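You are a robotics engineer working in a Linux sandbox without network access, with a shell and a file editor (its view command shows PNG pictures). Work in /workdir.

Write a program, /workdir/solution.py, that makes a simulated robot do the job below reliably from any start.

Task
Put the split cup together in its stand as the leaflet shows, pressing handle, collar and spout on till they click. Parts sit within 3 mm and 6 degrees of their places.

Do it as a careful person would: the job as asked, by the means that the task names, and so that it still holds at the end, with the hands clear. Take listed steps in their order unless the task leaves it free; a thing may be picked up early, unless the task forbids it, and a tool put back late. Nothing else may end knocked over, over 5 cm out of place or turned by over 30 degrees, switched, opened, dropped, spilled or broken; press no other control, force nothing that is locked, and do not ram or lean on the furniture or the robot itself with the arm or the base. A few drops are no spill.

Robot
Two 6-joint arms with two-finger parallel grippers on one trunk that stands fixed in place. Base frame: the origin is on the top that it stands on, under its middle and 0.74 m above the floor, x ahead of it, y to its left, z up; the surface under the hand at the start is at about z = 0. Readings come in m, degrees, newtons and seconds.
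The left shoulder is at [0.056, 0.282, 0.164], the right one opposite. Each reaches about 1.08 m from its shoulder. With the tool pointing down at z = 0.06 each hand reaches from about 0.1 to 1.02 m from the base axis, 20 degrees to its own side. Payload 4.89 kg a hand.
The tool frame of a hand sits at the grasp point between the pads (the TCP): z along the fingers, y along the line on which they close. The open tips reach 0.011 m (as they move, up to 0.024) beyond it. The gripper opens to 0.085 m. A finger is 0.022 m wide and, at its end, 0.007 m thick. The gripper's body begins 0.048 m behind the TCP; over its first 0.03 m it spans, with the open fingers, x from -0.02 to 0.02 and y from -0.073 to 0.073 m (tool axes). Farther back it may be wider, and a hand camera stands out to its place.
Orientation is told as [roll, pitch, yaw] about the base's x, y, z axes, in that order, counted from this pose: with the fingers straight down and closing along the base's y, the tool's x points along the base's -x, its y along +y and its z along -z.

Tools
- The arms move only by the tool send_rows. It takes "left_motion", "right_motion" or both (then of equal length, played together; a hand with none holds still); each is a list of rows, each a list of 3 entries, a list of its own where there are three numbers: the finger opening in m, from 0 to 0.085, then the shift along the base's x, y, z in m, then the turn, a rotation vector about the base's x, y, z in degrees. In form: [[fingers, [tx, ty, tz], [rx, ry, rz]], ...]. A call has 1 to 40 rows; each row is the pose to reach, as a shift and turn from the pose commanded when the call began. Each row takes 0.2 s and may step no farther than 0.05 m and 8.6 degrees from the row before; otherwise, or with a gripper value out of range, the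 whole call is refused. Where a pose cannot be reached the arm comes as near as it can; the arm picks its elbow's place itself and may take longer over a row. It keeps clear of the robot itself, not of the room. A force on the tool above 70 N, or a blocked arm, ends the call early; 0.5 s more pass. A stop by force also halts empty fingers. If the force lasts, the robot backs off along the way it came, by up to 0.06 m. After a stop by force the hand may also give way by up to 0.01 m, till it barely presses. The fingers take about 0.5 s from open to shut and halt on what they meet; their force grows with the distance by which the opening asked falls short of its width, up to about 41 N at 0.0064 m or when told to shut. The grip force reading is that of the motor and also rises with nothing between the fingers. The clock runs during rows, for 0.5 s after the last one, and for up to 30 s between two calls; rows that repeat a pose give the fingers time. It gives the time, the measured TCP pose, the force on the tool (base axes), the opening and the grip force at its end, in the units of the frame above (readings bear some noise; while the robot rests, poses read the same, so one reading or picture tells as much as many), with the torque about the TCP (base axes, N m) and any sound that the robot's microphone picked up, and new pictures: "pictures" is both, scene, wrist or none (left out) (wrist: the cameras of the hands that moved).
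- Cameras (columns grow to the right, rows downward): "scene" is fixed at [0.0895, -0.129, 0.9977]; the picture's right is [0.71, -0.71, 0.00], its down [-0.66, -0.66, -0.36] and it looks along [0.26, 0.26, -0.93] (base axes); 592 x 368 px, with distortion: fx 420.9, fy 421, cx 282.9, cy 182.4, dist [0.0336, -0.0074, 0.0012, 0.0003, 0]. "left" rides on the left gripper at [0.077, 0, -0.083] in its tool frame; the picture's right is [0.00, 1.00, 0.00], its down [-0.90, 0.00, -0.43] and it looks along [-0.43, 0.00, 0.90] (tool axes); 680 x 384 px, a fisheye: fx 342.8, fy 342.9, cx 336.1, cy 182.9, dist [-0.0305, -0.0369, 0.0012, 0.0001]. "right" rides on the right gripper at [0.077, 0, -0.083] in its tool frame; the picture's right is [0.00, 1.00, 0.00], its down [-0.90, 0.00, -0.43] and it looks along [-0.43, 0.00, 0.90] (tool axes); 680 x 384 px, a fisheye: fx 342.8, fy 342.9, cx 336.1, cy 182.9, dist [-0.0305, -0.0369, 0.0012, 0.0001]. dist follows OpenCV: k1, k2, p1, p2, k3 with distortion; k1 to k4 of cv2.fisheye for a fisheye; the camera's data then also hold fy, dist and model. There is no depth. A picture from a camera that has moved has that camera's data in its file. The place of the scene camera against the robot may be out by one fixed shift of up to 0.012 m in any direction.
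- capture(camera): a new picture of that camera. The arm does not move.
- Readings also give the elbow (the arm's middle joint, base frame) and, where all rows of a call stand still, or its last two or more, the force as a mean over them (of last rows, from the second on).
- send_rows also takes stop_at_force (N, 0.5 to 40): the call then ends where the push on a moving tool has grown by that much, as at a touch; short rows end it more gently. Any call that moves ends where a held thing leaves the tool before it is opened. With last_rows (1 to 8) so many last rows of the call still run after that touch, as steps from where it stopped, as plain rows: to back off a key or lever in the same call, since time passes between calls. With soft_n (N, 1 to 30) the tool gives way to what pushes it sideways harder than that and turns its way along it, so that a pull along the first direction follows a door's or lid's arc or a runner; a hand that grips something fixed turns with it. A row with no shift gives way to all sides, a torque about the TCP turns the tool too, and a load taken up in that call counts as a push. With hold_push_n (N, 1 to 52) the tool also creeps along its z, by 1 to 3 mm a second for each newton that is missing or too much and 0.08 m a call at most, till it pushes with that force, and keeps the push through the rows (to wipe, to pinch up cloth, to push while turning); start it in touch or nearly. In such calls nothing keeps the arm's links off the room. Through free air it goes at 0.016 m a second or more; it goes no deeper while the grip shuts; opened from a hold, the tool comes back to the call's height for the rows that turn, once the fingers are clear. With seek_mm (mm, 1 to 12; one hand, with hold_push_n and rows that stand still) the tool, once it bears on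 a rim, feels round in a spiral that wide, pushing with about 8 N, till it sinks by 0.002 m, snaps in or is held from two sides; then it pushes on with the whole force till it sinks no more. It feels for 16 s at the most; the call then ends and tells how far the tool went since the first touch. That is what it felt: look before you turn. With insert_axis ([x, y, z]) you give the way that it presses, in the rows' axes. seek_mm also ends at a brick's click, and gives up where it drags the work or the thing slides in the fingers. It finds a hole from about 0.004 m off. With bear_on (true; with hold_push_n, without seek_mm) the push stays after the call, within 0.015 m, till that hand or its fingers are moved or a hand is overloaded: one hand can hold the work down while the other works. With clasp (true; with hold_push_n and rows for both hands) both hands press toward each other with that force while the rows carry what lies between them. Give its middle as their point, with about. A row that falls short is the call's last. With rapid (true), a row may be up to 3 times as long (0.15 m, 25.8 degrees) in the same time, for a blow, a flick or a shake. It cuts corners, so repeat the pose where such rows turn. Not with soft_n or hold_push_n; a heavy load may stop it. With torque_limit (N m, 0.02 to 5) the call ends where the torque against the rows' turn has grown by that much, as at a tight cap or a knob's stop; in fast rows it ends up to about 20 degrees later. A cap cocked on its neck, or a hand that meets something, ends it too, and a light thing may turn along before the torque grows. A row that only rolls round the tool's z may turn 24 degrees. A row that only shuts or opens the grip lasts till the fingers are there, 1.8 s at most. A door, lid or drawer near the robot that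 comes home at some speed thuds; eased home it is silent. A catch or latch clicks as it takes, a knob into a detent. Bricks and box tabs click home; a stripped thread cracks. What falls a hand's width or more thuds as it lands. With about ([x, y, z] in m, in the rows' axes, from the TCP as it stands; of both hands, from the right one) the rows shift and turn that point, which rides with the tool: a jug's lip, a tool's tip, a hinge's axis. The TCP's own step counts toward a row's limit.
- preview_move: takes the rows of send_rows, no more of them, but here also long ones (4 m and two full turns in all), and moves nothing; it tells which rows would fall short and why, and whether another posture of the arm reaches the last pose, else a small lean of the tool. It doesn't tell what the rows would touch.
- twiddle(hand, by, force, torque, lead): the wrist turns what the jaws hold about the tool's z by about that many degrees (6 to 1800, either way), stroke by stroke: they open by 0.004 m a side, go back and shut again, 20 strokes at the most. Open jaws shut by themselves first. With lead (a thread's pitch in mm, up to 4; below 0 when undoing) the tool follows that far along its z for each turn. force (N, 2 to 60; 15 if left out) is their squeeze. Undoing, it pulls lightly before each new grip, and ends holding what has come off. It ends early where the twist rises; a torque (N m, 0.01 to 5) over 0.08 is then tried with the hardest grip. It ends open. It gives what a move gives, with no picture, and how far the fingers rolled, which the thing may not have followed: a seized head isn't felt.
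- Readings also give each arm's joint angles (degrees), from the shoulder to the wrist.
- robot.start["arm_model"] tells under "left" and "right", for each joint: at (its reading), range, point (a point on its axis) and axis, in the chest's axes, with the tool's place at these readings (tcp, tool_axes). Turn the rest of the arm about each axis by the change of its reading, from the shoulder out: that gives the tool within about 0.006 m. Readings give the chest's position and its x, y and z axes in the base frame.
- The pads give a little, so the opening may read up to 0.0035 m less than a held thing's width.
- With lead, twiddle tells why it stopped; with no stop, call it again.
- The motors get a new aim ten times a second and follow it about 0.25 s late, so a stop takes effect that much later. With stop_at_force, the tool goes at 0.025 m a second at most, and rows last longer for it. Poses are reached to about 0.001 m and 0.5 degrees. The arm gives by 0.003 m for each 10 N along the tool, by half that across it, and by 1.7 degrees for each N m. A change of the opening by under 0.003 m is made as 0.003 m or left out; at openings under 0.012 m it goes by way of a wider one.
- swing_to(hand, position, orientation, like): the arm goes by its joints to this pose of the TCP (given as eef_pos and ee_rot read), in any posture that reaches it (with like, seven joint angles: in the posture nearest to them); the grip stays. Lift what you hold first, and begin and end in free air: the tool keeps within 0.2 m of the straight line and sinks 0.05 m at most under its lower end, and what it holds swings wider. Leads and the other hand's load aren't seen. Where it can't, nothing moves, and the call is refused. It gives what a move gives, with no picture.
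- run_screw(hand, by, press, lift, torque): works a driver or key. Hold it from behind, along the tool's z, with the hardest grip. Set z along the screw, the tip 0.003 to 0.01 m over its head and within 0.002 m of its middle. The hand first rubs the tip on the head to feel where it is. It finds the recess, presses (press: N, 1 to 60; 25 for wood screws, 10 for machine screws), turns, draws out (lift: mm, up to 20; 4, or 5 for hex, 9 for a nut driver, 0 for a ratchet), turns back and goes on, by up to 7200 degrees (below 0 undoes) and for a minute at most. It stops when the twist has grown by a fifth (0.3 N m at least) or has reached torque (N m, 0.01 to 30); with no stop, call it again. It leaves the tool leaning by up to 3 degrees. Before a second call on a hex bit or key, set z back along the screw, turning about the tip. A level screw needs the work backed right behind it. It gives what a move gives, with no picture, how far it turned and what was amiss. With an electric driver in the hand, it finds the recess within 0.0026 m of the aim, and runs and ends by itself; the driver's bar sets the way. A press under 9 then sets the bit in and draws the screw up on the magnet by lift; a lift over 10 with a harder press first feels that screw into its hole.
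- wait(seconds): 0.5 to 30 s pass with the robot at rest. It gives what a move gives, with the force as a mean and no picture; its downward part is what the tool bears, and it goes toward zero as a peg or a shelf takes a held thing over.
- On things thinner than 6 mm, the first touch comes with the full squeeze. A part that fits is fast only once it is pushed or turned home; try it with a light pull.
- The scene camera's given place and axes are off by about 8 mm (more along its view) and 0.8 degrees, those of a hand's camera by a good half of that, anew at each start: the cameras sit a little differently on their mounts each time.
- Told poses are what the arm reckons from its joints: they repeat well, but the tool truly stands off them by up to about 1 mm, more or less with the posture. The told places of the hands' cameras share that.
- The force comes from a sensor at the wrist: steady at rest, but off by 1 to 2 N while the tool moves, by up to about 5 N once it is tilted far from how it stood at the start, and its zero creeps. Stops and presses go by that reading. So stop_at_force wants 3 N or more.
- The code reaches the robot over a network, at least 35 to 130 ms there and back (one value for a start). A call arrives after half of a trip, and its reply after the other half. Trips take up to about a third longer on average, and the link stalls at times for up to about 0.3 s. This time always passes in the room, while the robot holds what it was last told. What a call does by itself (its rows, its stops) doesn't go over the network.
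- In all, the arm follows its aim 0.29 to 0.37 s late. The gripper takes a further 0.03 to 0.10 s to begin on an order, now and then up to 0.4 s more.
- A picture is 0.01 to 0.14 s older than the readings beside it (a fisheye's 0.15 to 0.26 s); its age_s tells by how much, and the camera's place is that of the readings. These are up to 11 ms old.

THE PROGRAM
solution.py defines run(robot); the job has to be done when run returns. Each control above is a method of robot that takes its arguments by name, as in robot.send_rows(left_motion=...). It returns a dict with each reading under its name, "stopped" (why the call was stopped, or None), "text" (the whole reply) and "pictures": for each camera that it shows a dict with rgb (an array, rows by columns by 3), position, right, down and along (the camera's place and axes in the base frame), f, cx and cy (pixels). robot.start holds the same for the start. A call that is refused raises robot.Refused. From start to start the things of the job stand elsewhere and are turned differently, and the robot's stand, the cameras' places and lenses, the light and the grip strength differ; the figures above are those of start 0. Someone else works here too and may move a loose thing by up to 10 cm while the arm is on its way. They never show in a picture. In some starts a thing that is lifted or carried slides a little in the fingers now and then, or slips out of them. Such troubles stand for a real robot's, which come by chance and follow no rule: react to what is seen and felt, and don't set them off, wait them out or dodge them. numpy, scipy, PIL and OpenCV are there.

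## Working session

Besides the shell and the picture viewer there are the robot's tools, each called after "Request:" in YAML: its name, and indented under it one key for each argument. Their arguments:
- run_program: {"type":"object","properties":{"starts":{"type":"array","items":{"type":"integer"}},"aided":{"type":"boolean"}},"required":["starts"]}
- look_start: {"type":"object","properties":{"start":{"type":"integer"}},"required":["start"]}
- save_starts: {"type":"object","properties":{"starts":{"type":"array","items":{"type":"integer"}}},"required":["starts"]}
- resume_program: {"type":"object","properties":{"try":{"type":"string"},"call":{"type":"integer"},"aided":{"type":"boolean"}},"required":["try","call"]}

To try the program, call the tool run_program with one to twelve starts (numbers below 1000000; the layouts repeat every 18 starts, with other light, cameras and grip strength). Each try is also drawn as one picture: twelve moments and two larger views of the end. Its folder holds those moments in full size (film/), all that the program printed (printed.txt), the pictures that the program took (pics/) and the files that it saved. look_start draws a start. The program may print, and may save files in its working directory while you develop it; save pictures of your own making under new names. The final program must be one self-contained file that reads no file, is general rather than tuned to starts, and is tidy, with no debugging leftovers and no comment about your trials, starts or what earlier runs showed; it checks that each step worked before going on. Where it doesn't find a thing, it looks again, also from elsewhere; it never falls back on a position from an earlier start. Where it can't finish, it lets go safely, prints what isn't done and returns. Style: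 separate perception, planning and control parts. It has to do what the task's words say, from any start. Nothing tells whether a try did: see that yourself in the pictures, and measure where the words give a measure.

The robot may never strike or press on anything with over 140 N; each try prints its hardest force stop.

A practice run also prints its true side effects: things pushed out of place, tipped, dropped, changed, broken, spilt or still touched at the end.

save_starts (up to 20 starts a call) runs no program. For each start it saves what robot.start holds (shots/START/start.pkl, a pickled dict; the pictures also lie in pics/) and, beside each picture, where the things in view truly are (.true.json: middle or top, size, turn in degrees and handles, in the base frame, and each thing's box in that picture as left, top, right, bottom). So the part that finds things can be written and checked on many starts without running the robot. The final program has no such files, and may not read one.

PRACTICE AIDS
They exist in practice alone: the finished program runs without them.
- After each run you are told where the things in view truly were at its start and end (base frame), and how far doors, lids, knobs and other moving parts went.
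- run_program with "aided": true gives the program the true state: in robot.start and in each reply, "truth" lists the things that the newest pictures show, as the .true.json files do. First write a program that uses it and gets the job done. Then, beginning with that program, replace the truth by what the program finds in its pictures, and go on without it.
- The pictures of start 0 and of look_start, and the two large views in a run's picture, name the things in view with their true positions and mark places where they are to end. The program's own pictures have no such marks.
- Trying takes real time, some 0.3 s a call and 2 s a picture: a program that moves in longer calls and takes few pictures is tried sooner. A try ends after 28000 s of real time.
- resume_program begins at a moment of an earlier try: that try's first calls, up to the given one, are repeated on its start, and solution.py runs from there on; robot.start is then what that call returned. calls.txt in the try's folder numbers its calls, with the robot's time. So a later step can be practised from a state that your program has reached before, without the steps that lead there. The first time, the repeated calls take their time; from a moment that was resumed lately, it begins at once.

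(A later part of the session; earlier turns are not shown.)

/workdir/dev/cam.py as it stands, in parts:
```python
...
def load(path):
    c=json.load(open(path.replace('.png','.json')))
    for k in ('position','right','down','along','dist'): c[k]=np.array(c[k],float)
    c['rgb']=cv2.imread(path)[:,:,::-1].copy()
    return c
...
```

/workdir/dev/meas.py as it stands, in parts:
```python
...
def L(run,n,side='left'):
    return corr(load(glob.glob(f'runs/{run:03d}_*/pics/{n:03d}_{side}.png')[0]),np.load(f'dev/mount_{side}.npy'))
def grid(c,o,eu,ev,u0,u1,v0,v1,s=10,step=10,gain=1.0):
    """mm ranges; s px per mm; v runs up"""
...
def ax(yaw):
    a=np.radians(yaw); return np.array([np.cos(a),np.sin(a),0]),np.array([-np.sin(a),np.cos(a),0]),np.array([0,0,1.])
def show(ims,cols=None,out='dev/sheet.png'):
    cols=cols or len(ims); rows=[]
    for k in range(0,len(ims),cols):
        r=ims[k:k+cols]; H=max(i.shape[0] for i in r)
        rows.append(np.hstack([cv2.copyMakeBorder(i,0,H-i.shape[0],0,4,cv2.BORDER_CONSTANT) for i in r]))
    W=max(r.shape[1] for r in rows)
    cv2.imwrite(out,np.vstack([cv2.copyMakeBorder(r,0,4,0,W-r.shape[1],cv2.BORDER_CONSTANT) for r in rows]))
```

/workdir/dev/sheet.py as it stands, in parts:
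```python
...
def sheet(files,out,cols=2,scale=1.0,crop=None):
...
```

View /workdir/dev/sheet.png

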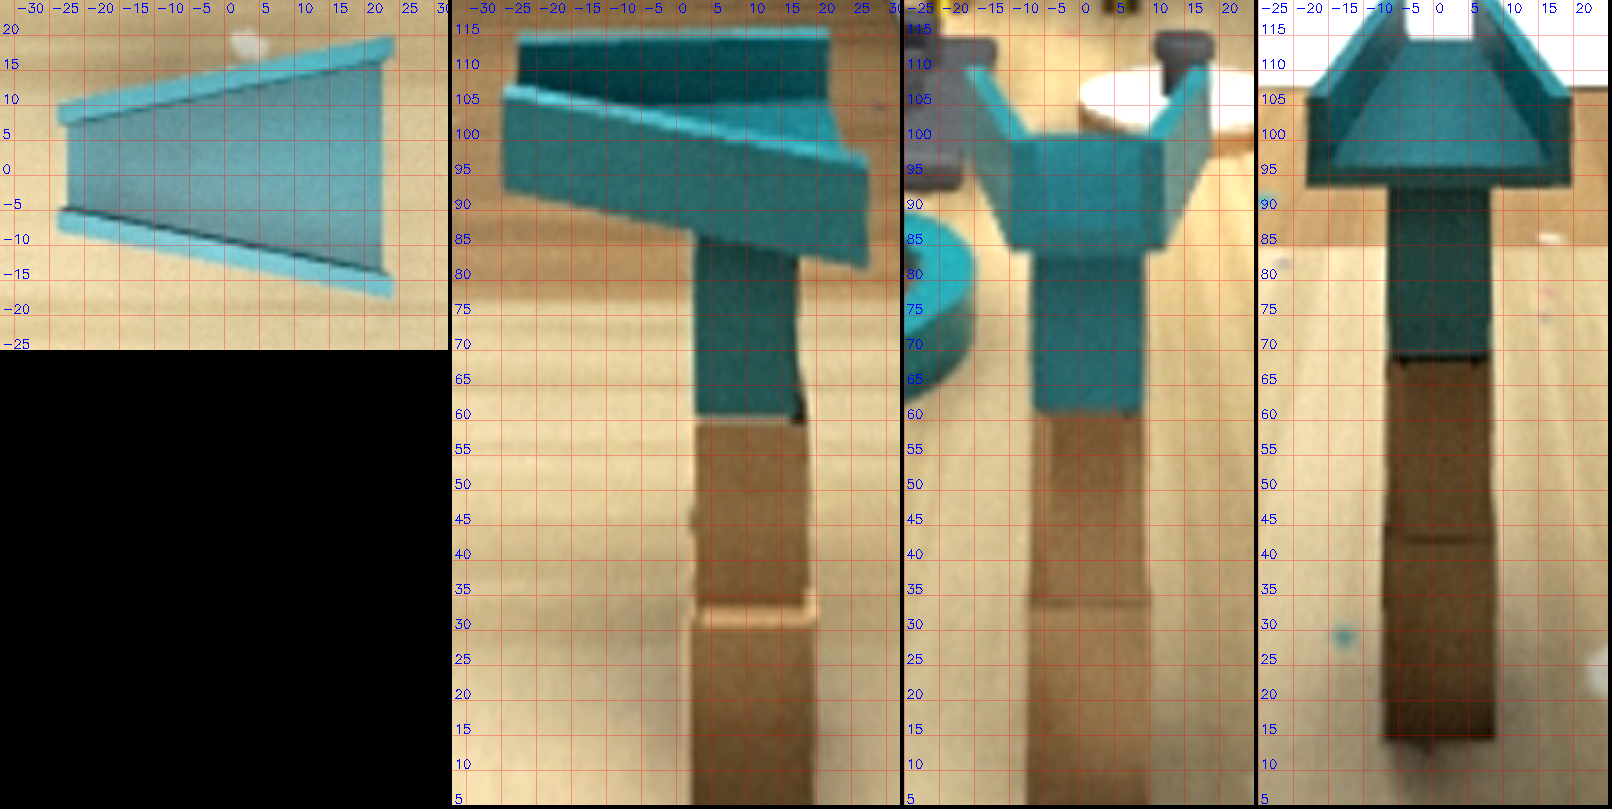

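```bash
cd /workdir; python3 - <<'E'
import sys; sys.path.insert(0,'dev')
from meas import *
X,Y,Z=ax(-90)
o=np.array([0.343,0.06,0.0])
show([grid(L(4,52),o+[0,0,0.019],X,Y,-90,90,-75,75,s=5,step=10,gain=1.6),
 grid(L(4,53),o+[0,0,0.043],X,Y,-70,75,-75,75,s=5,step=10,gain=1.8),
 grid(L(4,55),o-Y*0.065,X,Z,-90,90,0,100,s=5,step=10,gain=1.8),
 grid(L(4,56),o+X*0.048,Y,Z,-70,70,0,100,s=5,step=10,gain=1.8)],2)
E
```

```text
(no output)
```

View /workdir/dev/sheet.png

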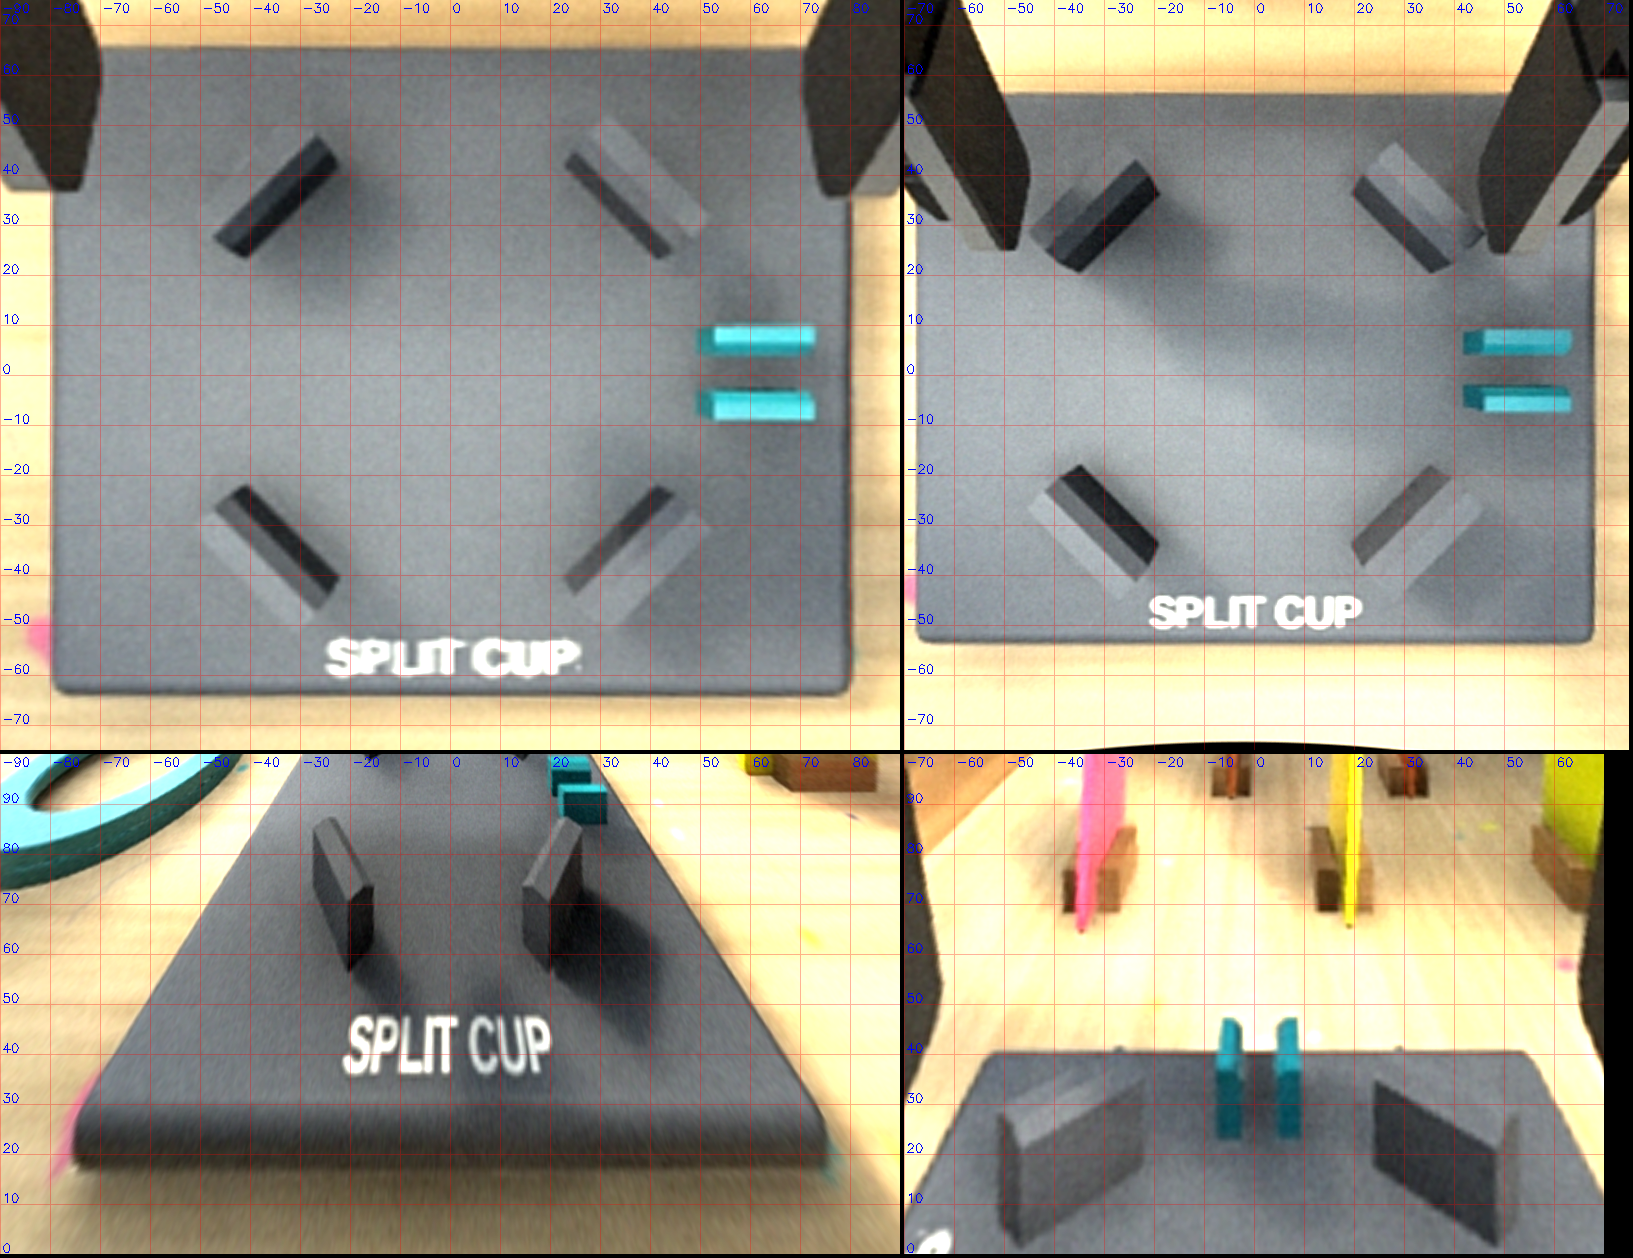

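```bash
mkdir -p /workdir/src; cd /workdir; cat > src/00_head.py <<'E'
import itertools
from dataclasses import dataclass, field

import cv2
import numpy as np
from scipy.spatial import ConvexHull
from scipy.spatial.transform import Rotation

MM = 1e-3
DEG = np.pi / 180
X, Y, Z = np.eye(3)


# ======================================================================================
# Geometry: poses are 4 x 4 matrices, lengths are in m and angles in degrees
# ======================================================================================

def unit(v):
    v = np.asarray(v, float)
    return v / np.maximum(np.linalg.norm(v, axis=-1, keepdims=True), 1e-12)


def pose_of(position=(0, 0, 0), axes=None):
    pose = np.eye(4)
    pose[:3, 3] = position
    if axes is not None:
        pose[:3, :3] = axes
    return pose


def shift(x=0.0, y=0.0, z=0.0):
    return pose_of((x, y, z))


def turn(axis, angle):
    return pose_of(axes=Rotation.from_rotvec(unit(axis) * angle * DEG).as_matrix())


def inverse(pose):
    return pose_of(-pose[:3, :3].T @ pose[:3, 3], pose[:3, :3].T)


def carry(pose, points):
    return np.asarray(points, float) @ pose[:3, :3].T + pose[:3, 3]


def moved(pose, by):
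    """The pose shifted in base axes."""
    return pose_of(by) @ pose


def twist_pose(twist):
    return pose_of(twist[3:], Rotation.from_rotvec(twist[:3]).as_matrix())


def pose_twist(pose):
    return np.r_[Rotation.from_matrix(pose[:3, :3]).as_rotvec(), pose[:3, 3]]


def apart(a, b):
    """Distance and angle between two poses."""
    twist = pose_twist(inverse(a) @ b)
    return np.linalg.norm(twist[3:]), np.linalg.norm(twist[:3]) / DEG


def angle_between(a, b):
    return np.arccos(np.clip(unit(a) @ unit(b), -1, 1)) / DEG


def heading(v):
    return np.arctan2(v[1], v[0]) / DEG


def wrap(angle):
    return (angle + 180) % 360 - 180


def between(a, b, part):
    """The pose that lies this part of the way from a to b."""
    spin = Rotation.from_matrix(b[:3, :3] @ a[:3, :3].T).as_rotvec()
    return pose_of(a[:3, 3] + part * (b[:3, 3] - a[:3, 3]),
                   Rotation.from_rotvec(spin * part).as_matrix() @ a[:3, :3])


def box(x0, x1, y0, y1, z0, z1):
    """Corners of a box given in mm."""
    return np.array(list(itertools.product((x0, x1), (y0, y1), (z0, z1)))) * MM


def rounded_box(x0, x1, y0, y1, z0, z1, radius):
    core = box(x0 + radius, x1 - radius, y0 + radius, y1 - radius, z0 + radius, z1 - radius)
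    sides = np.sign(core - core.mean(0))
    arc = [np.roll([np.cos(a), np.sin(a), 0], k) for k in range(3) for a in np.arange(3) * np.pi / 6]
    return (core[:, None] + sides[:, None] * np.array(arc) * radius * MM).reshape(-1, 3)


def drum(radius, z0, z1, sides=48):
    """Corners of an upright cylinder given in mm."""
    a = np.arange(sides) * 2 * np.pi / sides
    radius = radius * 2 / (1 + np.cos(np.pi / sides))
    return np.array([[radius * np.cos(t), radius * np.sin(t), z] for z in (z0, z1) for t in a]) * MM


class Hull:
    """A convex solid, with points sampled along its edges."""

    def __init__(self, corners, spacing=2.5 * MM):
        self.corners = corners
        planes = ConvexHull(corners).equations
        on = np.abs(corners @ planes[:, :3].T + planes[:, 3]) < 1e-7
        on, first = np.unique(on, axis=1, return_index=True)
        self.normals, self.offsets = planes[first, :3], planes[first, 3]
        points, tangents, faces = [], [], []
        for i, j in np.argwhere(np.triu(on.astype(int) @ on.T >= 2, 1)):
            span = corners[j] - corners[i]
            count = int(np.linalg.norm(span) / spacing + 0.27)
            for k in range(count):
                points.append(corners[i] + span * (k + 1) / (count + 1))
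                tangents.append(unit(span))
                faces.append(self.normals[on[i] & on[j]][:2])
        self.points = np.reshape(points, (-1, 3))
        self.tangents = np.reshape(tangents, (-1, 3))
        self.faces = np.reshape(faces, (-1, 2, 3))
        self.sharp = np.sum(self.faces[:, 0] * self.faces[:, 1], 1) < 0.8

    def span(self, eye, rays):
        """Where rays enter and leave the solid, and through which faces."""
        slope = rays @ self.normals.T
        slope[np.abs(slope) < 1e-9] = 1e-9
        t = -(self.normals @ eye + self.offsets) / slope
        enter, leave = np.where(slope < 0, t, -np.inf), np.where(slope > 0, t, np.inf)
        return enter.max(1), leave.min(1), self.normals[enter.argmax(1)], self.normals[leave.argmin(1)]

    def distance(self, points):
        """A lower bound on how far points lie outside; below zero inside."""
        return (points @ self.normals.T + self.offsets).max(1)


class Solid:
    """A convex solid of one colour, less a convex hollow. Only traced solids are fitted to pictures."""

    def __init__(self, corners, colour, hollow=None, traced=True):
        self.hull, self.colour, self.traced = Hull(corners), colour, traced
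        self.hollow = None if hollow is None else Hull(hollow)
        self.middle = corners.mean(0)
        self.reach = np.linalg.norm(corners - self.middle, axis=1).max()

    def cast(self, eye, rays):
        """Depth and surface normal where rays first meet the solid."""
        depth, normal = np.full(len(rays), np.inf), np.zeros((len(rays), 3))
        near = np.linalg.norm(np.cross(rays, self.middle - eye), axis=1) < self.reach
        if near.any():
            t0, t1, face, _ = self.hull.span(eye, rays[near])
            if self.hollow is not None:
                h0, h1, _, wall = self.hollow.span(eye, rays[near])
                inside = (h0 < t0 + 1e-6) & (h1 > t0)
                t0 = np.where(inside, h1, t0)
                face[inside] = -wall[inside]
            depth[near] = np.where((t0 < t1 - 1e-6) & (t0 > 0), t0, np.inf)
            normal[near] = face
        return depth, normal


class Shape:
    """A rigid part made of solids."""

    def __init__(self, *solids):
        self.solids = solids
        self.corners = np.vstack([s.hull.corners for s in solids])
        hulls = [h for s in solids if s.traced for h in (s.hull, s.hollow) if h is not None]
        self.points, self.tangents, self.faces, self.sharp = (
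            np.concatenate([getattr(h, key) for h in hulls]) if hulls else None
            for key in ("points", "tangents", "faces", "sharp"))

    def edges_from(self, eye):
        """Indices of the edge points that can show as a crease or an outline from there."""
        facing = np.einsum("nfk,nk->nf", self.faces, self.points - eye) < 0
        return np.flatnonzero(self.sharp | (facing[:, 0] != facing[:, 1]))
E
python3 - <<'E'
import sys; sys.path.insert(0,'dev')
from meas import *
X,Y,Z=ax(81)
Xs,Ys,Zs=ax(-90)
h=np.array([0.229,0.434,0.0]); c=np.array([0.372,0.228,0]); l=np.array([0.483,0.06,0])
show([grid(L(4,45),h+[0,0,0.027],X,Y,-40,40,-36,36,s=7,step=5,gain=1.2),
 grid(L(4,48),c+[0,0,0.025],Xs,Ys,-55,55,-55,17,s=7,step=5,gain=1.1),
 grid(L(4,40),[0.232,0.299,0],*ax(-69)[::2],-70,70,0,120,s=5,step=10,gain=1.3),
 grid(L(4,61),l,Xs,Zs,-50,50,-20,60,s=6,step=5,gain=1.0)],2)
E
```

```text
(no output)
```

View /workdir/dev/sheet.png

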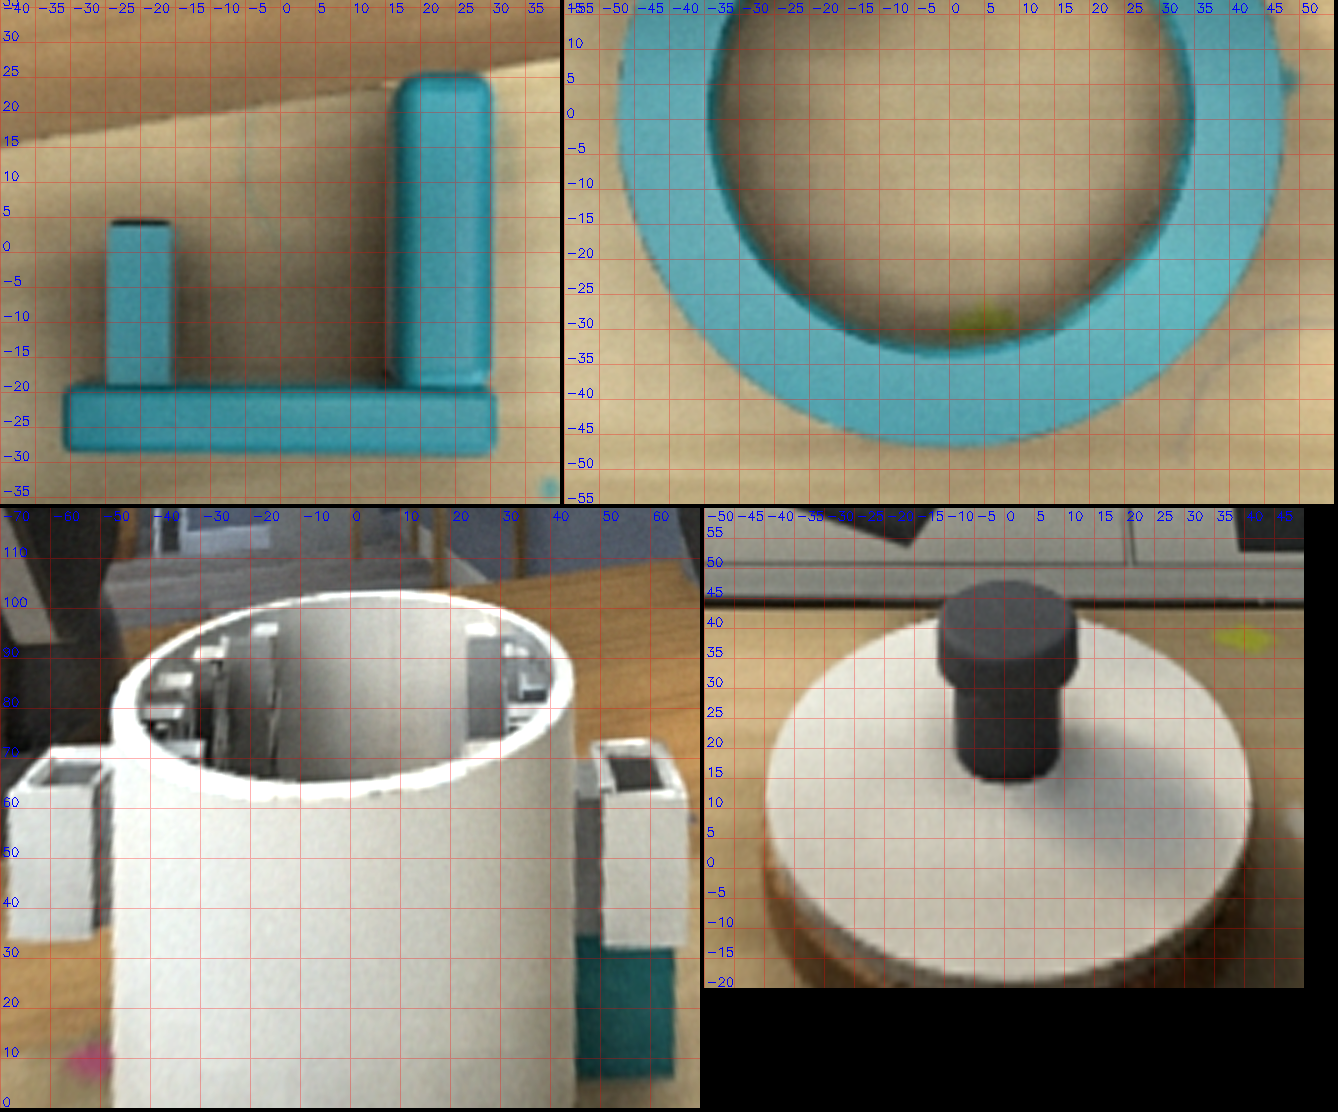

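```bash
cd /workdir; cat > src/10_shapes.py <<'E'


# ======================================================================================
# The kit and the gripper. Each part's frame has z up as it is when assembled; the x of
# stand and cup points to the handle. Numbers are in mm.
# ======================================================================================

def spun(corners, angle):
    return carry(turn(Z, angle), corners)


def trough(back, tip, floor, top):
    """The spout's tapered, rising channel, by its half widths and its heights at the back."""
    return np.array([[x, side * half, z + rise] for x, half, rise in ((14, back, 0), (-34, tip, 5))
                     for side in (-1, 1) for z in (floor, top)]) * MM


def ribs():
    return [Solid(spun(box(inner, np.sqrt(41.5 ** 2 - y ** 2), y - 1, y + 1, 3, 77), angle), "white", traced=False)
            for groove, inner in ((0, 33.5), (13, 30.5), (-13, 30.5), (26, 22), (-26, 22))
            for y in (groove - 3.1, groove + 3.1) for angle in (0, 180)]


def divider(length, colour):
    return Shape(Solid(box(-length / 2, length / 2, -1.5, 1.5, 0, 75), colour))


SHAPES = {
    "stand": Shape(
        Solid(rounded_box(-80, 80, -65, 65, -10, 0, 4), "grey"),
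        *[Solid(spun(box(45, 51, -14, 14, 0, 24), a), "grey", traced=False) for a in (45, 135, 225, 315)],
        *[Solid(box(48, 67, y - 2, y + 2, 0, 16), "teal") for y in (-6.2, 6.2)]),
    "cup": Shape(
        Solid(drum(43.2, 0, 80), "white", drum(40, 3, 80)),
        Solid(box(48, 64, -10, 10, 32, 58), "white", box(50.5, 61.5, -7.5, 7.5, 34, 58)),
        Solid(box(-64, -48, -8, 8, 32, 58), "white", box(-61.5, -50.5, -5.5, 5.5, 34, 58)),
        *[Solid(spun(box(42, 48, -4, 4, 32, 58), a), "white", traced=False) for a in (0, 180)],
        Solid(box(43, 63, -3, 3, 4, 32), "teal"),
        *ribs()),
    "long divider": divider(78, "pink"),
    "medium divider": divider(73, "lime"),
    "short divider": divider(56, "orange"),
    "handle": Shape(
        Solid(rounded_box(-11, 52, -9, 9, 24, 34, 2), "teal"),
        Solid(rounded_box(37, 52, -9, 9, -22, 25, 3.5), "teal"),
        Solid(box(-5, 5, -7, 7, 0, 24), "teal")),
    "collar": Shape(
        Solid(drum(48, 10, 16), "teal", drum(35, 10, 16)),
        Solid(drum(47.5, 0, 10), "teal", drum(44, 0, 10))),
    "spout": Shape(
        Solid(trough(18.5, 9.3, 52, 65), "teal", trough(16, 6.8, 55, 65)),
        Solid(box(-7, 7, -7.5, 7.5, 24, 54), "teal"),
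        Solid(box(-5, 5, -5, 5, 0, 24), "teal")),
    "lid": Shape(
        Solid(drum(39, 6, 9), "white"),
        Solid(drum(34, 0, 6), "white", traced=False),
        Solid(drum(7.5, 9, 25, 20), "grey"),
        Solid(drum(10, 25, 32, 24), "grey")),
}


def fingertip(gap):
    """How far the tips reach beyond the TCP at this opening."""
    return np.sqrt(0.0575 ** 2 - (gap / 2 - 0.0057) ** 2) - 0.033


def gripper_shape(gap):
    """The gripper in its tool frame."""
    h, tip = gap / 2 / MM, fingertip(gap) / MM
    swing = np.arctan2(37, 44) - np.arcsin((h - 5.7) / 57.5) - 0.12
    crank = (30.6 + 31.7 * np.cos(swing), -83.5 + 31.7 * np.sin(swing))
    outlines = (
        (11, [(h, tip), (h + 7.5, tip), (h + 7.5, tip - 38), (h, tip - 38)]),
        (13.5, [(h + 7, tip - 19), (h + 11, tip - 19), (h + 31, tip - 49), (h + 28, tip - 57), (h + 2, tip - 49),
                (h + 2, tip - 39)]),
        (19.5, [(h + 2, tip - 43), (h + 8, tip - 38.5), (h + 13, tip - 45), (19, -80), (7, -78)]),
        (9, [(h + 19, tip - 52), (h + 31, tip - 48), (crank[0] + 7, crank[1] + 2), (crank[0] + 3, crank[1] - 7),
             (30, -90), (crank[0] - 6, crank[1])]))
    solids = [Solid(np.array([[x, side * y, z] for x in (-half, half) for y, z in outline]) * MM, "black", traced=False)
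              for half, outline in outlines for side in (-1, 1)]
    solids.append(Solid(box(-30, 30, -40, 40, -90, -64), "black", traced=False))
    solids.append(Solid(drum(42, -200, -85, 12), "black", traced=False))
    return Shape(*solids)
E
cat > src/20_vision.py <<'E'


# ======================================================================================
# Perception, part 1: pictures, and fitting the parts' edges to them
# ======================================================================================

def ramp(value, low, high):
    return np.clip((value - low) / (high - low), 0, 1)


def likeness(rgb, colour):
    """How well white-balanced pixels match a colour of the kit, from 0 to 1."""
    r, g, b = np.moveaxis(np.log(np.maximum(rgb, 0) + 6), -1, 0)
    red, blue = r - g, b - g
    if colour == "teal":
        return ramp(-red, 0.10, 0.28) * ramp(blue, -0.40, -0.22) * ramp(-blue, -0.36, -0.24)
    if colour == "pink":
        return ramp(red, 0.25, 0.45) * ramp(blue, -0.12, 0.05)
    if colour == "lime":
        return ramp(-red, -0.16, -0.07) * ramp(-blue, 0.45, 0.70)
    if colour == "orange":
        return ramp(red, 0.42, 0.58) * ramp(-blue, 0.12, 0.30)
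    neutral = ramp(blue - red, -0.36, -0.20) * ramp(red, -0.30, -0.16)
    if colour == "white":
        return neutral * ramp(g, np.log(45), np.log(75))
    return neutral * ramp(-g, -np.log(190), -np.log(150))


class Unknown:
    """A pose under estimation. Its spread about the prior is given in its own axes: degrees, then mm."""

    def __init__(self, pose=None, spread=None):
        self.pose = np.eye(4) if pose is None else pose.copy()
        self.expect(spread)

    def expect(self, spread):
        """Takes the present pose as the prior; no spread fixes it."""
        self.prior = self.pose.copy()
        self.spread = None if spread is None else np.asarray(spread, float) * np.repeat([DEG, MM], 3)
        self.doubt = self.spread
        return self


class Body(Unknown):
    """A shape in the base frame or, while a hand holds it, in that hand's tool frame."""

    def __init__(self, kind, pose, spread=None, hand=None, shape=None):
        super().__init__(pose, spread)
        self.kind, self.hand, self.shape = kind, hand, shape or SHAPES[kind]
        self.support = self.evidence = 0.0

    def seen_in(self, view):
        return self.pose if self.hand is None else view.tools[self.hand] @ self.pose


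class View:
    """A hand camera's picture, with where the camera and both grippers were."""

    def __init__(self, picture, side, mount, tools, gaps):
        self.side, self.mount, self.tools = side, mount, tools
        self.sway = Unknown()
        u, _, vt = np.linalg.svd(np.column_stack([picture[k] for k in ("right", "down", "along")]))
        self.told = pose_of(picture["position"], u @ vt)
        self.focal = np.array([picture["f"], picture["fy"]])
        self.centre = np.array([picture["cx"], picture["cy"]])
        self.dist = np.asarray(picture["dist"], float)
        self.raw = np.asarray(picture["rgb"], np.float32)
        self.rgb = self.raw
        self.lit = cv2.erode((cv2.blur(self.raw.max(2), (5, 5)) > 6).astype(np.uint8), np.ones((7, 7), np.uint8),
                             borderValue=0)
        self.grippers = [Body("gripper", np.eye(4), hand=s, shape=gripper_shape(gaps[s])) for s in tools]

    @property
    def pose(self):
        return self.told @ self.mount.pose @ self.sway.pose

    @property
    def eye(self):
        return self.pose[:3, 3]

    def pixels_of_local(self, points):
        off = np.maximum(np.hypot(points[..., 0], points[..., 1]), 1e-9)
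        theta = np.minimum(np.arctan2(off, points[..., 2]), 1.25)
        bent = theta * np.polyval(np.r_[self.dist[::-1], 1], theta ** 2)
        return self.centre + self.focal * points[..., :2] * (bent / off)[..., None]

    def pixels(self, points):
        return self.pixels_of_local(carry(inverse(self.pose), points))

    def rays(self, pixels):
        flat = (np.asarray(pixels, float) - self.centre) / self.focal
        bent = np.maximum(np.linalg.norm(flat, axis=-1), 1e-9)
        table = np.linspace(0, 1.25, 400)
        theta = np.interp(bent, table * np.polyval(np.r_[self.dist[::-1], 1], table ** 2), table)
        local = np.concatenate([flat * (np.sin(theta) / bent)[..., None], np.cos(theta)[..., None]], -1)
        return local @ self.pose[:3, :3].T

    def on_level(self, pixels, height):
        rays = self.rays(pixels)
        return self.eye + rays * ((height - self.eye[2]) / np.minimum(rays[..., 2], -1e-3))[..., None]

    def sample(self, image, pixels, smooth=cv2.INTER_LINEAR):
        """The image's values at an array of pixels with two leading axes."""
        pixels = pixels.astype(np.float32)
        return cv2.remap(image, pixels[..., 0], pixels[..., 1], smooth)

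    def cast(self, rays, bodies):
        """Depth, normal, colour and body index of what the rays meet first."""
        depth, normal = np.full(len(rays), 9.0), np.zeros((len(rays), 3))
        colour, owner = np.full(len(rays), "", "U6"), np.full(len(rays), -1)
        eye = self.eye
        for index, body in enumerate(bodies):
            pose = body.seen_in(self)
            local_eye, local_rays = carry(inverse(pose), eye), rays @ pose[:3, :3]
            for solid in body.shape.solids:
                d, n = solid.cast(local_eye, local_rays)
                first = d < depth
                depth[first], normal[first] = d[first], n[first] @ pose[:3, :3].T
                colour[first], owner[first] = solid.colour, index
        return depth, normal, colour, owner


@dataclass
class Edges:
    """Edge points of a body that show in a view, and where the picture has them."""
    view: View
    body: Body
    index: np.ndarray
    pixels: np.ndarray
    across: np.ndarray
    colours: np.ndarray
    brighter: np.ndarray
    found: np.ndarray = None
    weight: np.ndarray = None

    def local(self):
        return carry(inverse(self.view.pose) @ self.body.seen_in(self.view), self.body.shape.points[self.index])

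    def misfit(self):
        return np.sum((self.view.pixels_of_local(self.local()) - self.found) * self.across, 1)


def visible_edges(view, body, bodies):
    """Keeps the edge points that nothing hides and whose two sides differ in colour, slope or depth."""
    pose, eye = body.seen_in(view), view.eye
    index = body.shape.edges_from(carry(inverse(pose), eye))
    points, tangents = carry(pose, body.shape.points[index]), body.shape.tangents[index] @ pose[:3, :3].T
    pixels = view.pixels(points)
    sideways = np.cross(tangents, unit(points - eye))
    keep = (view.sample(view.lit, pixels[None], cv2.INTER_NEAREST)[0] > 0) & (np.linalg.norm(sideways, axis=1) > 0.15)
    index, points, tangents, pixels, sideways = (a[keep] for a in (index, points, tangents, pixels, unit(sideways)))
    if not len(index):
        return None
    distance = np.linalg.norm(points - eye, axis=1)
    step = sideways * (distance * 0.8 / view.focal[0])[:, None]
    scene = [body] + [b for b in bodies if b is not body]
    depth, normal, colour, owner = (a.reshape(2, len(points), *a.shape[1:]) for a in
                                    view.cast(unit(np.vstack([points - step, points + step]) - eye), scene))
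    hands = view.cast(unit(np.vstack([points - 3 * step, points + 3 * step]) - eye), view.grippers)[0].reshape(2, -1)
    unhidden = view.cast(unit(points - eye), scene)[0] > distance - 1.2 * MM
    level = np.abs(depth - distance) < 5 * MM
    differs = (colour[0] != colour[1]) | (np.sum(normal[0] * normal[1], 1) < 0.75) | ~level.all(0)
    keep = (unhidden & differs & ((owner == 0) & level).any(0) & (depth > distance - 5 * MM).all(0)
            & (hands > distance + 10 * MM).all(0))
    if not keep.any():
        return None
    along = unit(view.pixels(points + tangents * 0.1 * MM) - pixels)
    across = along[:, ::-1] * [1, -1]
    across *= np.sign(np.sum(across * (view.pixels(points + step) - pixels), 1))[:, None]
    brighter = np.where(colour[0] == colour[1], normal[1, :, 2] - normal[0, :, 2], 0)
    return Edges(view, body, index[keep], pixels[keep], across[keep], colour[:, keep], brighter[keep])


def search_edges(edges, reach):
    """Looks across each edge point for the step in the picture that suits the colours on its two sides."""
    steps = np.arange(-reach - 3, reach + 3.1, 0.5)
    line = edges.pixels[:, None] + steps[:, None] * edges.across[:, None]
    along = (edges.across[:, ::-1] * [1, -1])[:, None]
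    profile = np.mean([edges.view.sample(edges.view.rgb, line + k * along, cv2.INTER_CUBIC) for k in (-1, 0, 1)], 0)
    change = profile[:, 8:-4] - profile[:, 4:-8]
    before, after, steps = profile[:, 2:-10], profile[:, 10:-2], steps[6:-6]
    size = np.linalg.norm(change, axis=2)
    contrast = size / (np.linalg.norm(before + after, axis=2) / 2 + 40)
    suits = np.ones_like(size)
    for colour in set(edges.colours.ravel()) - {""}:
        match = likeness(np.stack([before, after]), colour)
        has = (edges.colours == colour)[..., None]
        plain = colour in ("white", "grey")
        suits *= np.where(has, 0.1 + 0.9 * match, 1).prod(0)
        suits *= np.where(has[::-1] & ~has, 1 - (0.4 if plain else 0.8) * match, 1).prod(0)
    suits *= np.where(change.sum(2) * edges.brighter[:, None] < -0.5 * size, 0.3, 1)
    peak = np.zeros_like(size, bool)
    peak[:, 1:-1] = (size[:, 1:-1] >= size[:, :-2]) & (size[:, 1:-1] > size[:, 2:])
    quality = peak * suits * contrast / (contrast + 0.12) * ramp(contrast, 0.02, 0.06)
    best = np.clip((quality * np.exp(-0.5 * (steps / reach) ** 2)).argmax(1), 1, len(steps) - 2)
    row = np.arange(len(best))
    low, top, high = size[row, best - 1], size[row, best], size[row, best + 1]
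    offset = steps[best] + 0.25 * np.clip((high - low) / np.maximum(2 * top - low - high, 1e-6), -1, 1)
    edges.found = edges.pixels + offset[:, None] * edges.across
    edges.weight = quality[row, best]
    return edges


def adjust(traces, unknowns, tolerance):
    """One robust Gauss-Newton step on all unknown poses."""
    place = {id(u): slice(6 * k, 6 * k + 6) for k, u in enumerate(unknowns)}
    stiffness = np.concatenate([u.spread ** -2 for u in unknowns])
    normal = np.diag(stiffness)
    pull = -stiffness * np.concatenate([pose_twist(inverse(u.prior) @ u.pose) for u in unknowns])
    for edges in traces:
        view, body, local, misfit = edges.view, edges.body, edges.local(), edges.misfit()
        pixels = view.pixels_of_local(local)
        slope = np.column_stack([np.sum((view.pixels_of_local(local + axis * 1e-6) - pixels) * edges.across, 1) / 1e-6
                                 for axis in (X, Y, Z)])
        body_slope = slope @ (inverse(view.pose) @ body.seen_in(view))[:3, :3]
        by_camera = -np.hstack([np.cross(local, slope), slope])
        by_body = np.hstack([np.cross(body.shape.points[edges.index], body_slope), body_slope])
        jacobian = np.zeros((len(local), len(pull)))
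        for unknown, block in ((body, by_body), (view.mount, by_camera), (view.sway, by_camera)):
            if id(unknown) in place:
                jacobian[:, place[id(unknown)]] = block
        weight = edges.weight / (1 + (misfit / tolerance) ** 2) ** 2 / max(tolerance, 1.0) ** 2
        normal += jacobian.T @ (jacobian * weight[:, None])
        pull -= jacobian.T @ (weight * misfit)
    covariance = np.linalg.inv(normal)
    step = covariance @ pull
    for unknown in unknowns:
        unknown.pose = unknown.pose @ twist_pose(step[place[id(unknown)]])
        unknown.doubt = np.sqrt(np.diag(covariance))[place[id(unknown)]]


COARSE, FINE, SETTLED = (14, 10, 7, 5, 3, 2, 2), (7, 5, 3, 2, 2), (3, 2, 2)


def fit(views, bodies, others=(), reaches=FINE):
    """Fits bodies and cameras, as far as they have a spread, to the pictures. The others only hide things.

    Each body is left with its evidence (edge points confirmed) and support (their share of those expected).
    """
    candidates = [*bodies, *[v.mount for v in views], *[v.sway for v in views]]
    unknowns = list({id(u): u for u in candidates if u.spread is not None}.values())
    traces = []
    for reach in reaches:
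        traces = [visible_edges(view, body, [*bodies, *others]) for view in views for body in bodies]
        traces = [search_edges(edges, reach) for edges in traces if edges is not None]
        for tolerance in (reach, reach / 2, reach / 2.5) if unknowns else ():
            adjust(traces, unknowns, tolerance)
    for body in bodies:
        good = [(e.weight > 0.12) & (np.abs(e.misfit()) < 1.1) for e in traces if e.body is body]
        body.evidence = sum(g.sum() for g in good)
        body.support = body.evidence / max(sum(len(g) for g in good), 1)
    return traces
E
cat > dev/lib.py <<'E'
import glob, json, os, pickle, re
_src=''.join(open(f).read() for f in sorted(glob.glob('/workdir/src/[0-8]*.py')))
exec(compile(_src,'sol','exec'))
np.set_printoptions(precision=4,suppress=True,linewidth=170)
def pic(path):
    c=json.load(open(path.replace('.png','.json'))); c['rgb']=cv2.imread(path)[:,:,::-1].copy(); return c
_a=np.radians(25.5)
CAM=pose_of([0.077,0,-0.083],np.column_stack([[0,1,0],[-np.cos(_a),0,-np.sin(_a)],[-np.sin(_a),0,np.cos(_a)]]))
def rawview(run,n,mount,side='left',gap=0.085):
    p=pic(glob.glob(f'/workdir/runs/{run:03d}_*/pics/{n:03d}_{side}.png')[0])
    told=pose_of(p['position'],np.column_stack([p[k] for k in('right','down','along')]))
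    v=View(p,side,mount,{side:told@inverse(CAM)},{side:gap}); v.name=f'{run}/{n}'; return v
def overlay(view,traces,scale=3,pad=25,crop=True,gain=1.0,extra=()):
    im=np.clip(view.raw[:,:,::-1]*gain,0,255).astype(np.uint8); im=cv2.resize(im,None,fx=scale,fy=scale,interpolation=cv2.INTER_CUBIC); P=[]
    def dot(p,c): cv2.circle(im,tuple(np.round((p+0.5)*scale-0.5).astype(int).tolist()),1,c,-1)
    for e in traces:
        if e.view is not view: continue
        px=view.pixels_of_local(e.local()); m=e.misfit(); P.append(px)
        for p,mm,w in zip(px,m,e.weight): dot(p,(0,255,0) if abs(mm)<0.6 and w>0.12 else (0,220,255) if abs(mm)<1.1 and w>0.12 else (0,0,255))
    for pts in extra:
        for p in view.pixels(pts): dot(p,(255,0,255))
    if crop and P:
        P=np.vstack(P); a=np.maximum((P.min(0)-pad)*scale,0).astype(int); b=((P.max(0)+pad)*scale).astype(int); im=im[a[1]:b[1],a[0]:b[0]].copy()
    cv2.putText(im,getattr(view,'name',''),(3,14),0,0.5,(255,255,0),1)
    return im
def show(ims,width=1800,out='/workdir/dev/sheet.png'):
    rows=[[]]
    for i in ims:
        if rows[-1] and sum(j.shape[1]+3 for j in rows[-1])+i.shape[1]>width: rows.append([])
        rows[-1].append(i)
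    R=[]
    for r in rows:
        H=max(i.shape[0] for i in r); R.append(np.hstack([cv2.copyMakeBorder(i,0,H-i.shape[0]+3,0,3,cv2.BORDER_CONSTANT) for i in r]))
    W=max(r.shape[1] for r in R); cv2.imwrite(out,np.vstack([cv2.copyMakeBorder(r,0,0,0,W-r.shape[1],cv2.BORDER_CONSTANT) for r in R]))
def fmt(p):
    return f"[{p[0,3]*1e3:.2f} {p[1,3]*1e3:.2f} {p[2,3]*1e3:.2f}] rpy {np.round(Rotation.from_matrix(p[:3,:3]).as_euler('xyz',degrees=True),2)}"
def fit_dims(make,dims,views,body,bodies,others=(),rounds=3,sig=2.0):
    """make(dims dict)->Shape. Joint fit of dims and free poses by finite differences."""
    from scipy.optimize import least_squares
    keys=list(dims); d0=np.array([dims[k] for k in keys],float); d=d0.copy()
    for it in range(rounds):
        body.shape=make(dict(zip(keys,d)))
        tr=fit(views,bodies,others,FINE if it==0 else SETTLED)
        if it==0: tr=fit(views,bodies,others,(4,))
        base=body.shape; J=[]
        mine=[e for e in tr if e.body is body]
        r0=np.concatenate([e.misfit() for e in mine]); w=np.concatenate([e.weight for e in mine])
        for k in range(len(keys)):
            dd=d.copy(); dd[k]+=1e-4; s=make(dict(zip(keys,dd)))
            if s.points.shape!=base.points.shape or np.abs(s.points-base.points).max()>1e-5:
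                dd[k]-=2e-4; s=make(dict(zip(keys,dd)))
            body.shape=s; J.append((np.concatenate([e.misfit() for e in mine])-r0)/(dd[k]-d[k]))
        body.shape=base; p0=body.pose.copy()
        for k in range(6):
            t=np.zeros(6); t[k]=1e-6; body.pose=p0@twist_pose(t); J.append((np.concatenate([e.misfit() for e in mine])-r0)/1e-6)
        body.pose=p0; J=np.array(J).T
        st=np.r_[np.full(len(keys),sig**-2),body.spread**-2]; off=np.r_[d-d0,pose_twist(inverse(body.prior)@body.pose)]; x=np.zeros(J.shape[1])
        for tol in (2,1.2,0.8,0.8):
            ww=w/(1+((r0+J@x)/tol)**2)**2; N=J.T@(J*ww[:,None])+np.diag(st); x=np.linalg.solve(N,-J.T@(ww*r0)-st*off)
        d=d+x[:len(keys)]; body.pose=p0@twist_pose(x[len(keys):])
    body.shape=make(dict(zip(keys,d))); tr=fit(views,bodies,others,(2,2)); sd=np.sqrt(np.diag(np.linalg.inv(N)))
    print(body.kind,fmt(body.pose),'support %.2f'%body.support); print('  ',', '.join(f'{k}={v:.2f}({s:.2f})' for k,v,s in zip(keys,d,sd)))
    return tr
E
cat > dev/d1.py <<'E'
exec(open('/workdir/dev/lib.py').read())
import time
mount=Unknown(twist_pose(np.load('dev/mount_left.npy')))
def V(*l):
    vs=[rawview(r,n,mount) for r,n in l]
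    for v in vs: v.sway.expect([0.05]*3+[0.3]*3)
    return vs
vs=V((4,52),(4,53),(4,55),(4,56),(3,34),(3,36),(3,37),(3,38),(3,2))
st=Body('stand',shift(0.343,0.06,0.019)@turn(Z,-90),[0.05,0.05,2,3,3,2])
def mk(d): return Shape(Solid(rounded_box(-d['x'],d['x'],-d['y'],d['y'],-d['t'],0,d['r']),'grey'),
  *[Solid(spun(box(d['a0'],d['a1'],-d['aw'],d['aw'],0,d['ah']),a),'grey') for a in (45,135,225,315)],
  *[Solid(box(d['k0'],d['k1'],s*d['y0'],s*d['y1'],0,d['kh']),'teal') for s in (-1,1)])
t=time.time()
tr=fit_dims(mk,dict(x=80,y=65,t=12,r=4,a0=45.5,a1=51.5,aw=13,ah=20,k0=48,k1=67,y0=4.2,y1=8.2,kh=16),vs,st,[st],rounds=5)
print(time.time()-t)
show([overlay(v,tr,2,10,gain=1.4) for v in vs[:4]])
E
python3 dev/d1.py
```

```text
stand [343.92 59.65 22.91] rpy [ -0.01  -0.01 -90.07] support 0.89
   x=79.98(0.05), y=65.00(0.05), t=11.71(0.26), r=4.10(0.17), a0=43.98(0.04), a1=52.02(0.04), aw=12.96(0.03), ah=19.85(0.13), k0=48.00(0.08), k1=66.00(0.10), y0=3.47(0.07), y1=8.56(0.05), kh=13.78(0.17)
6.726592063903809
```

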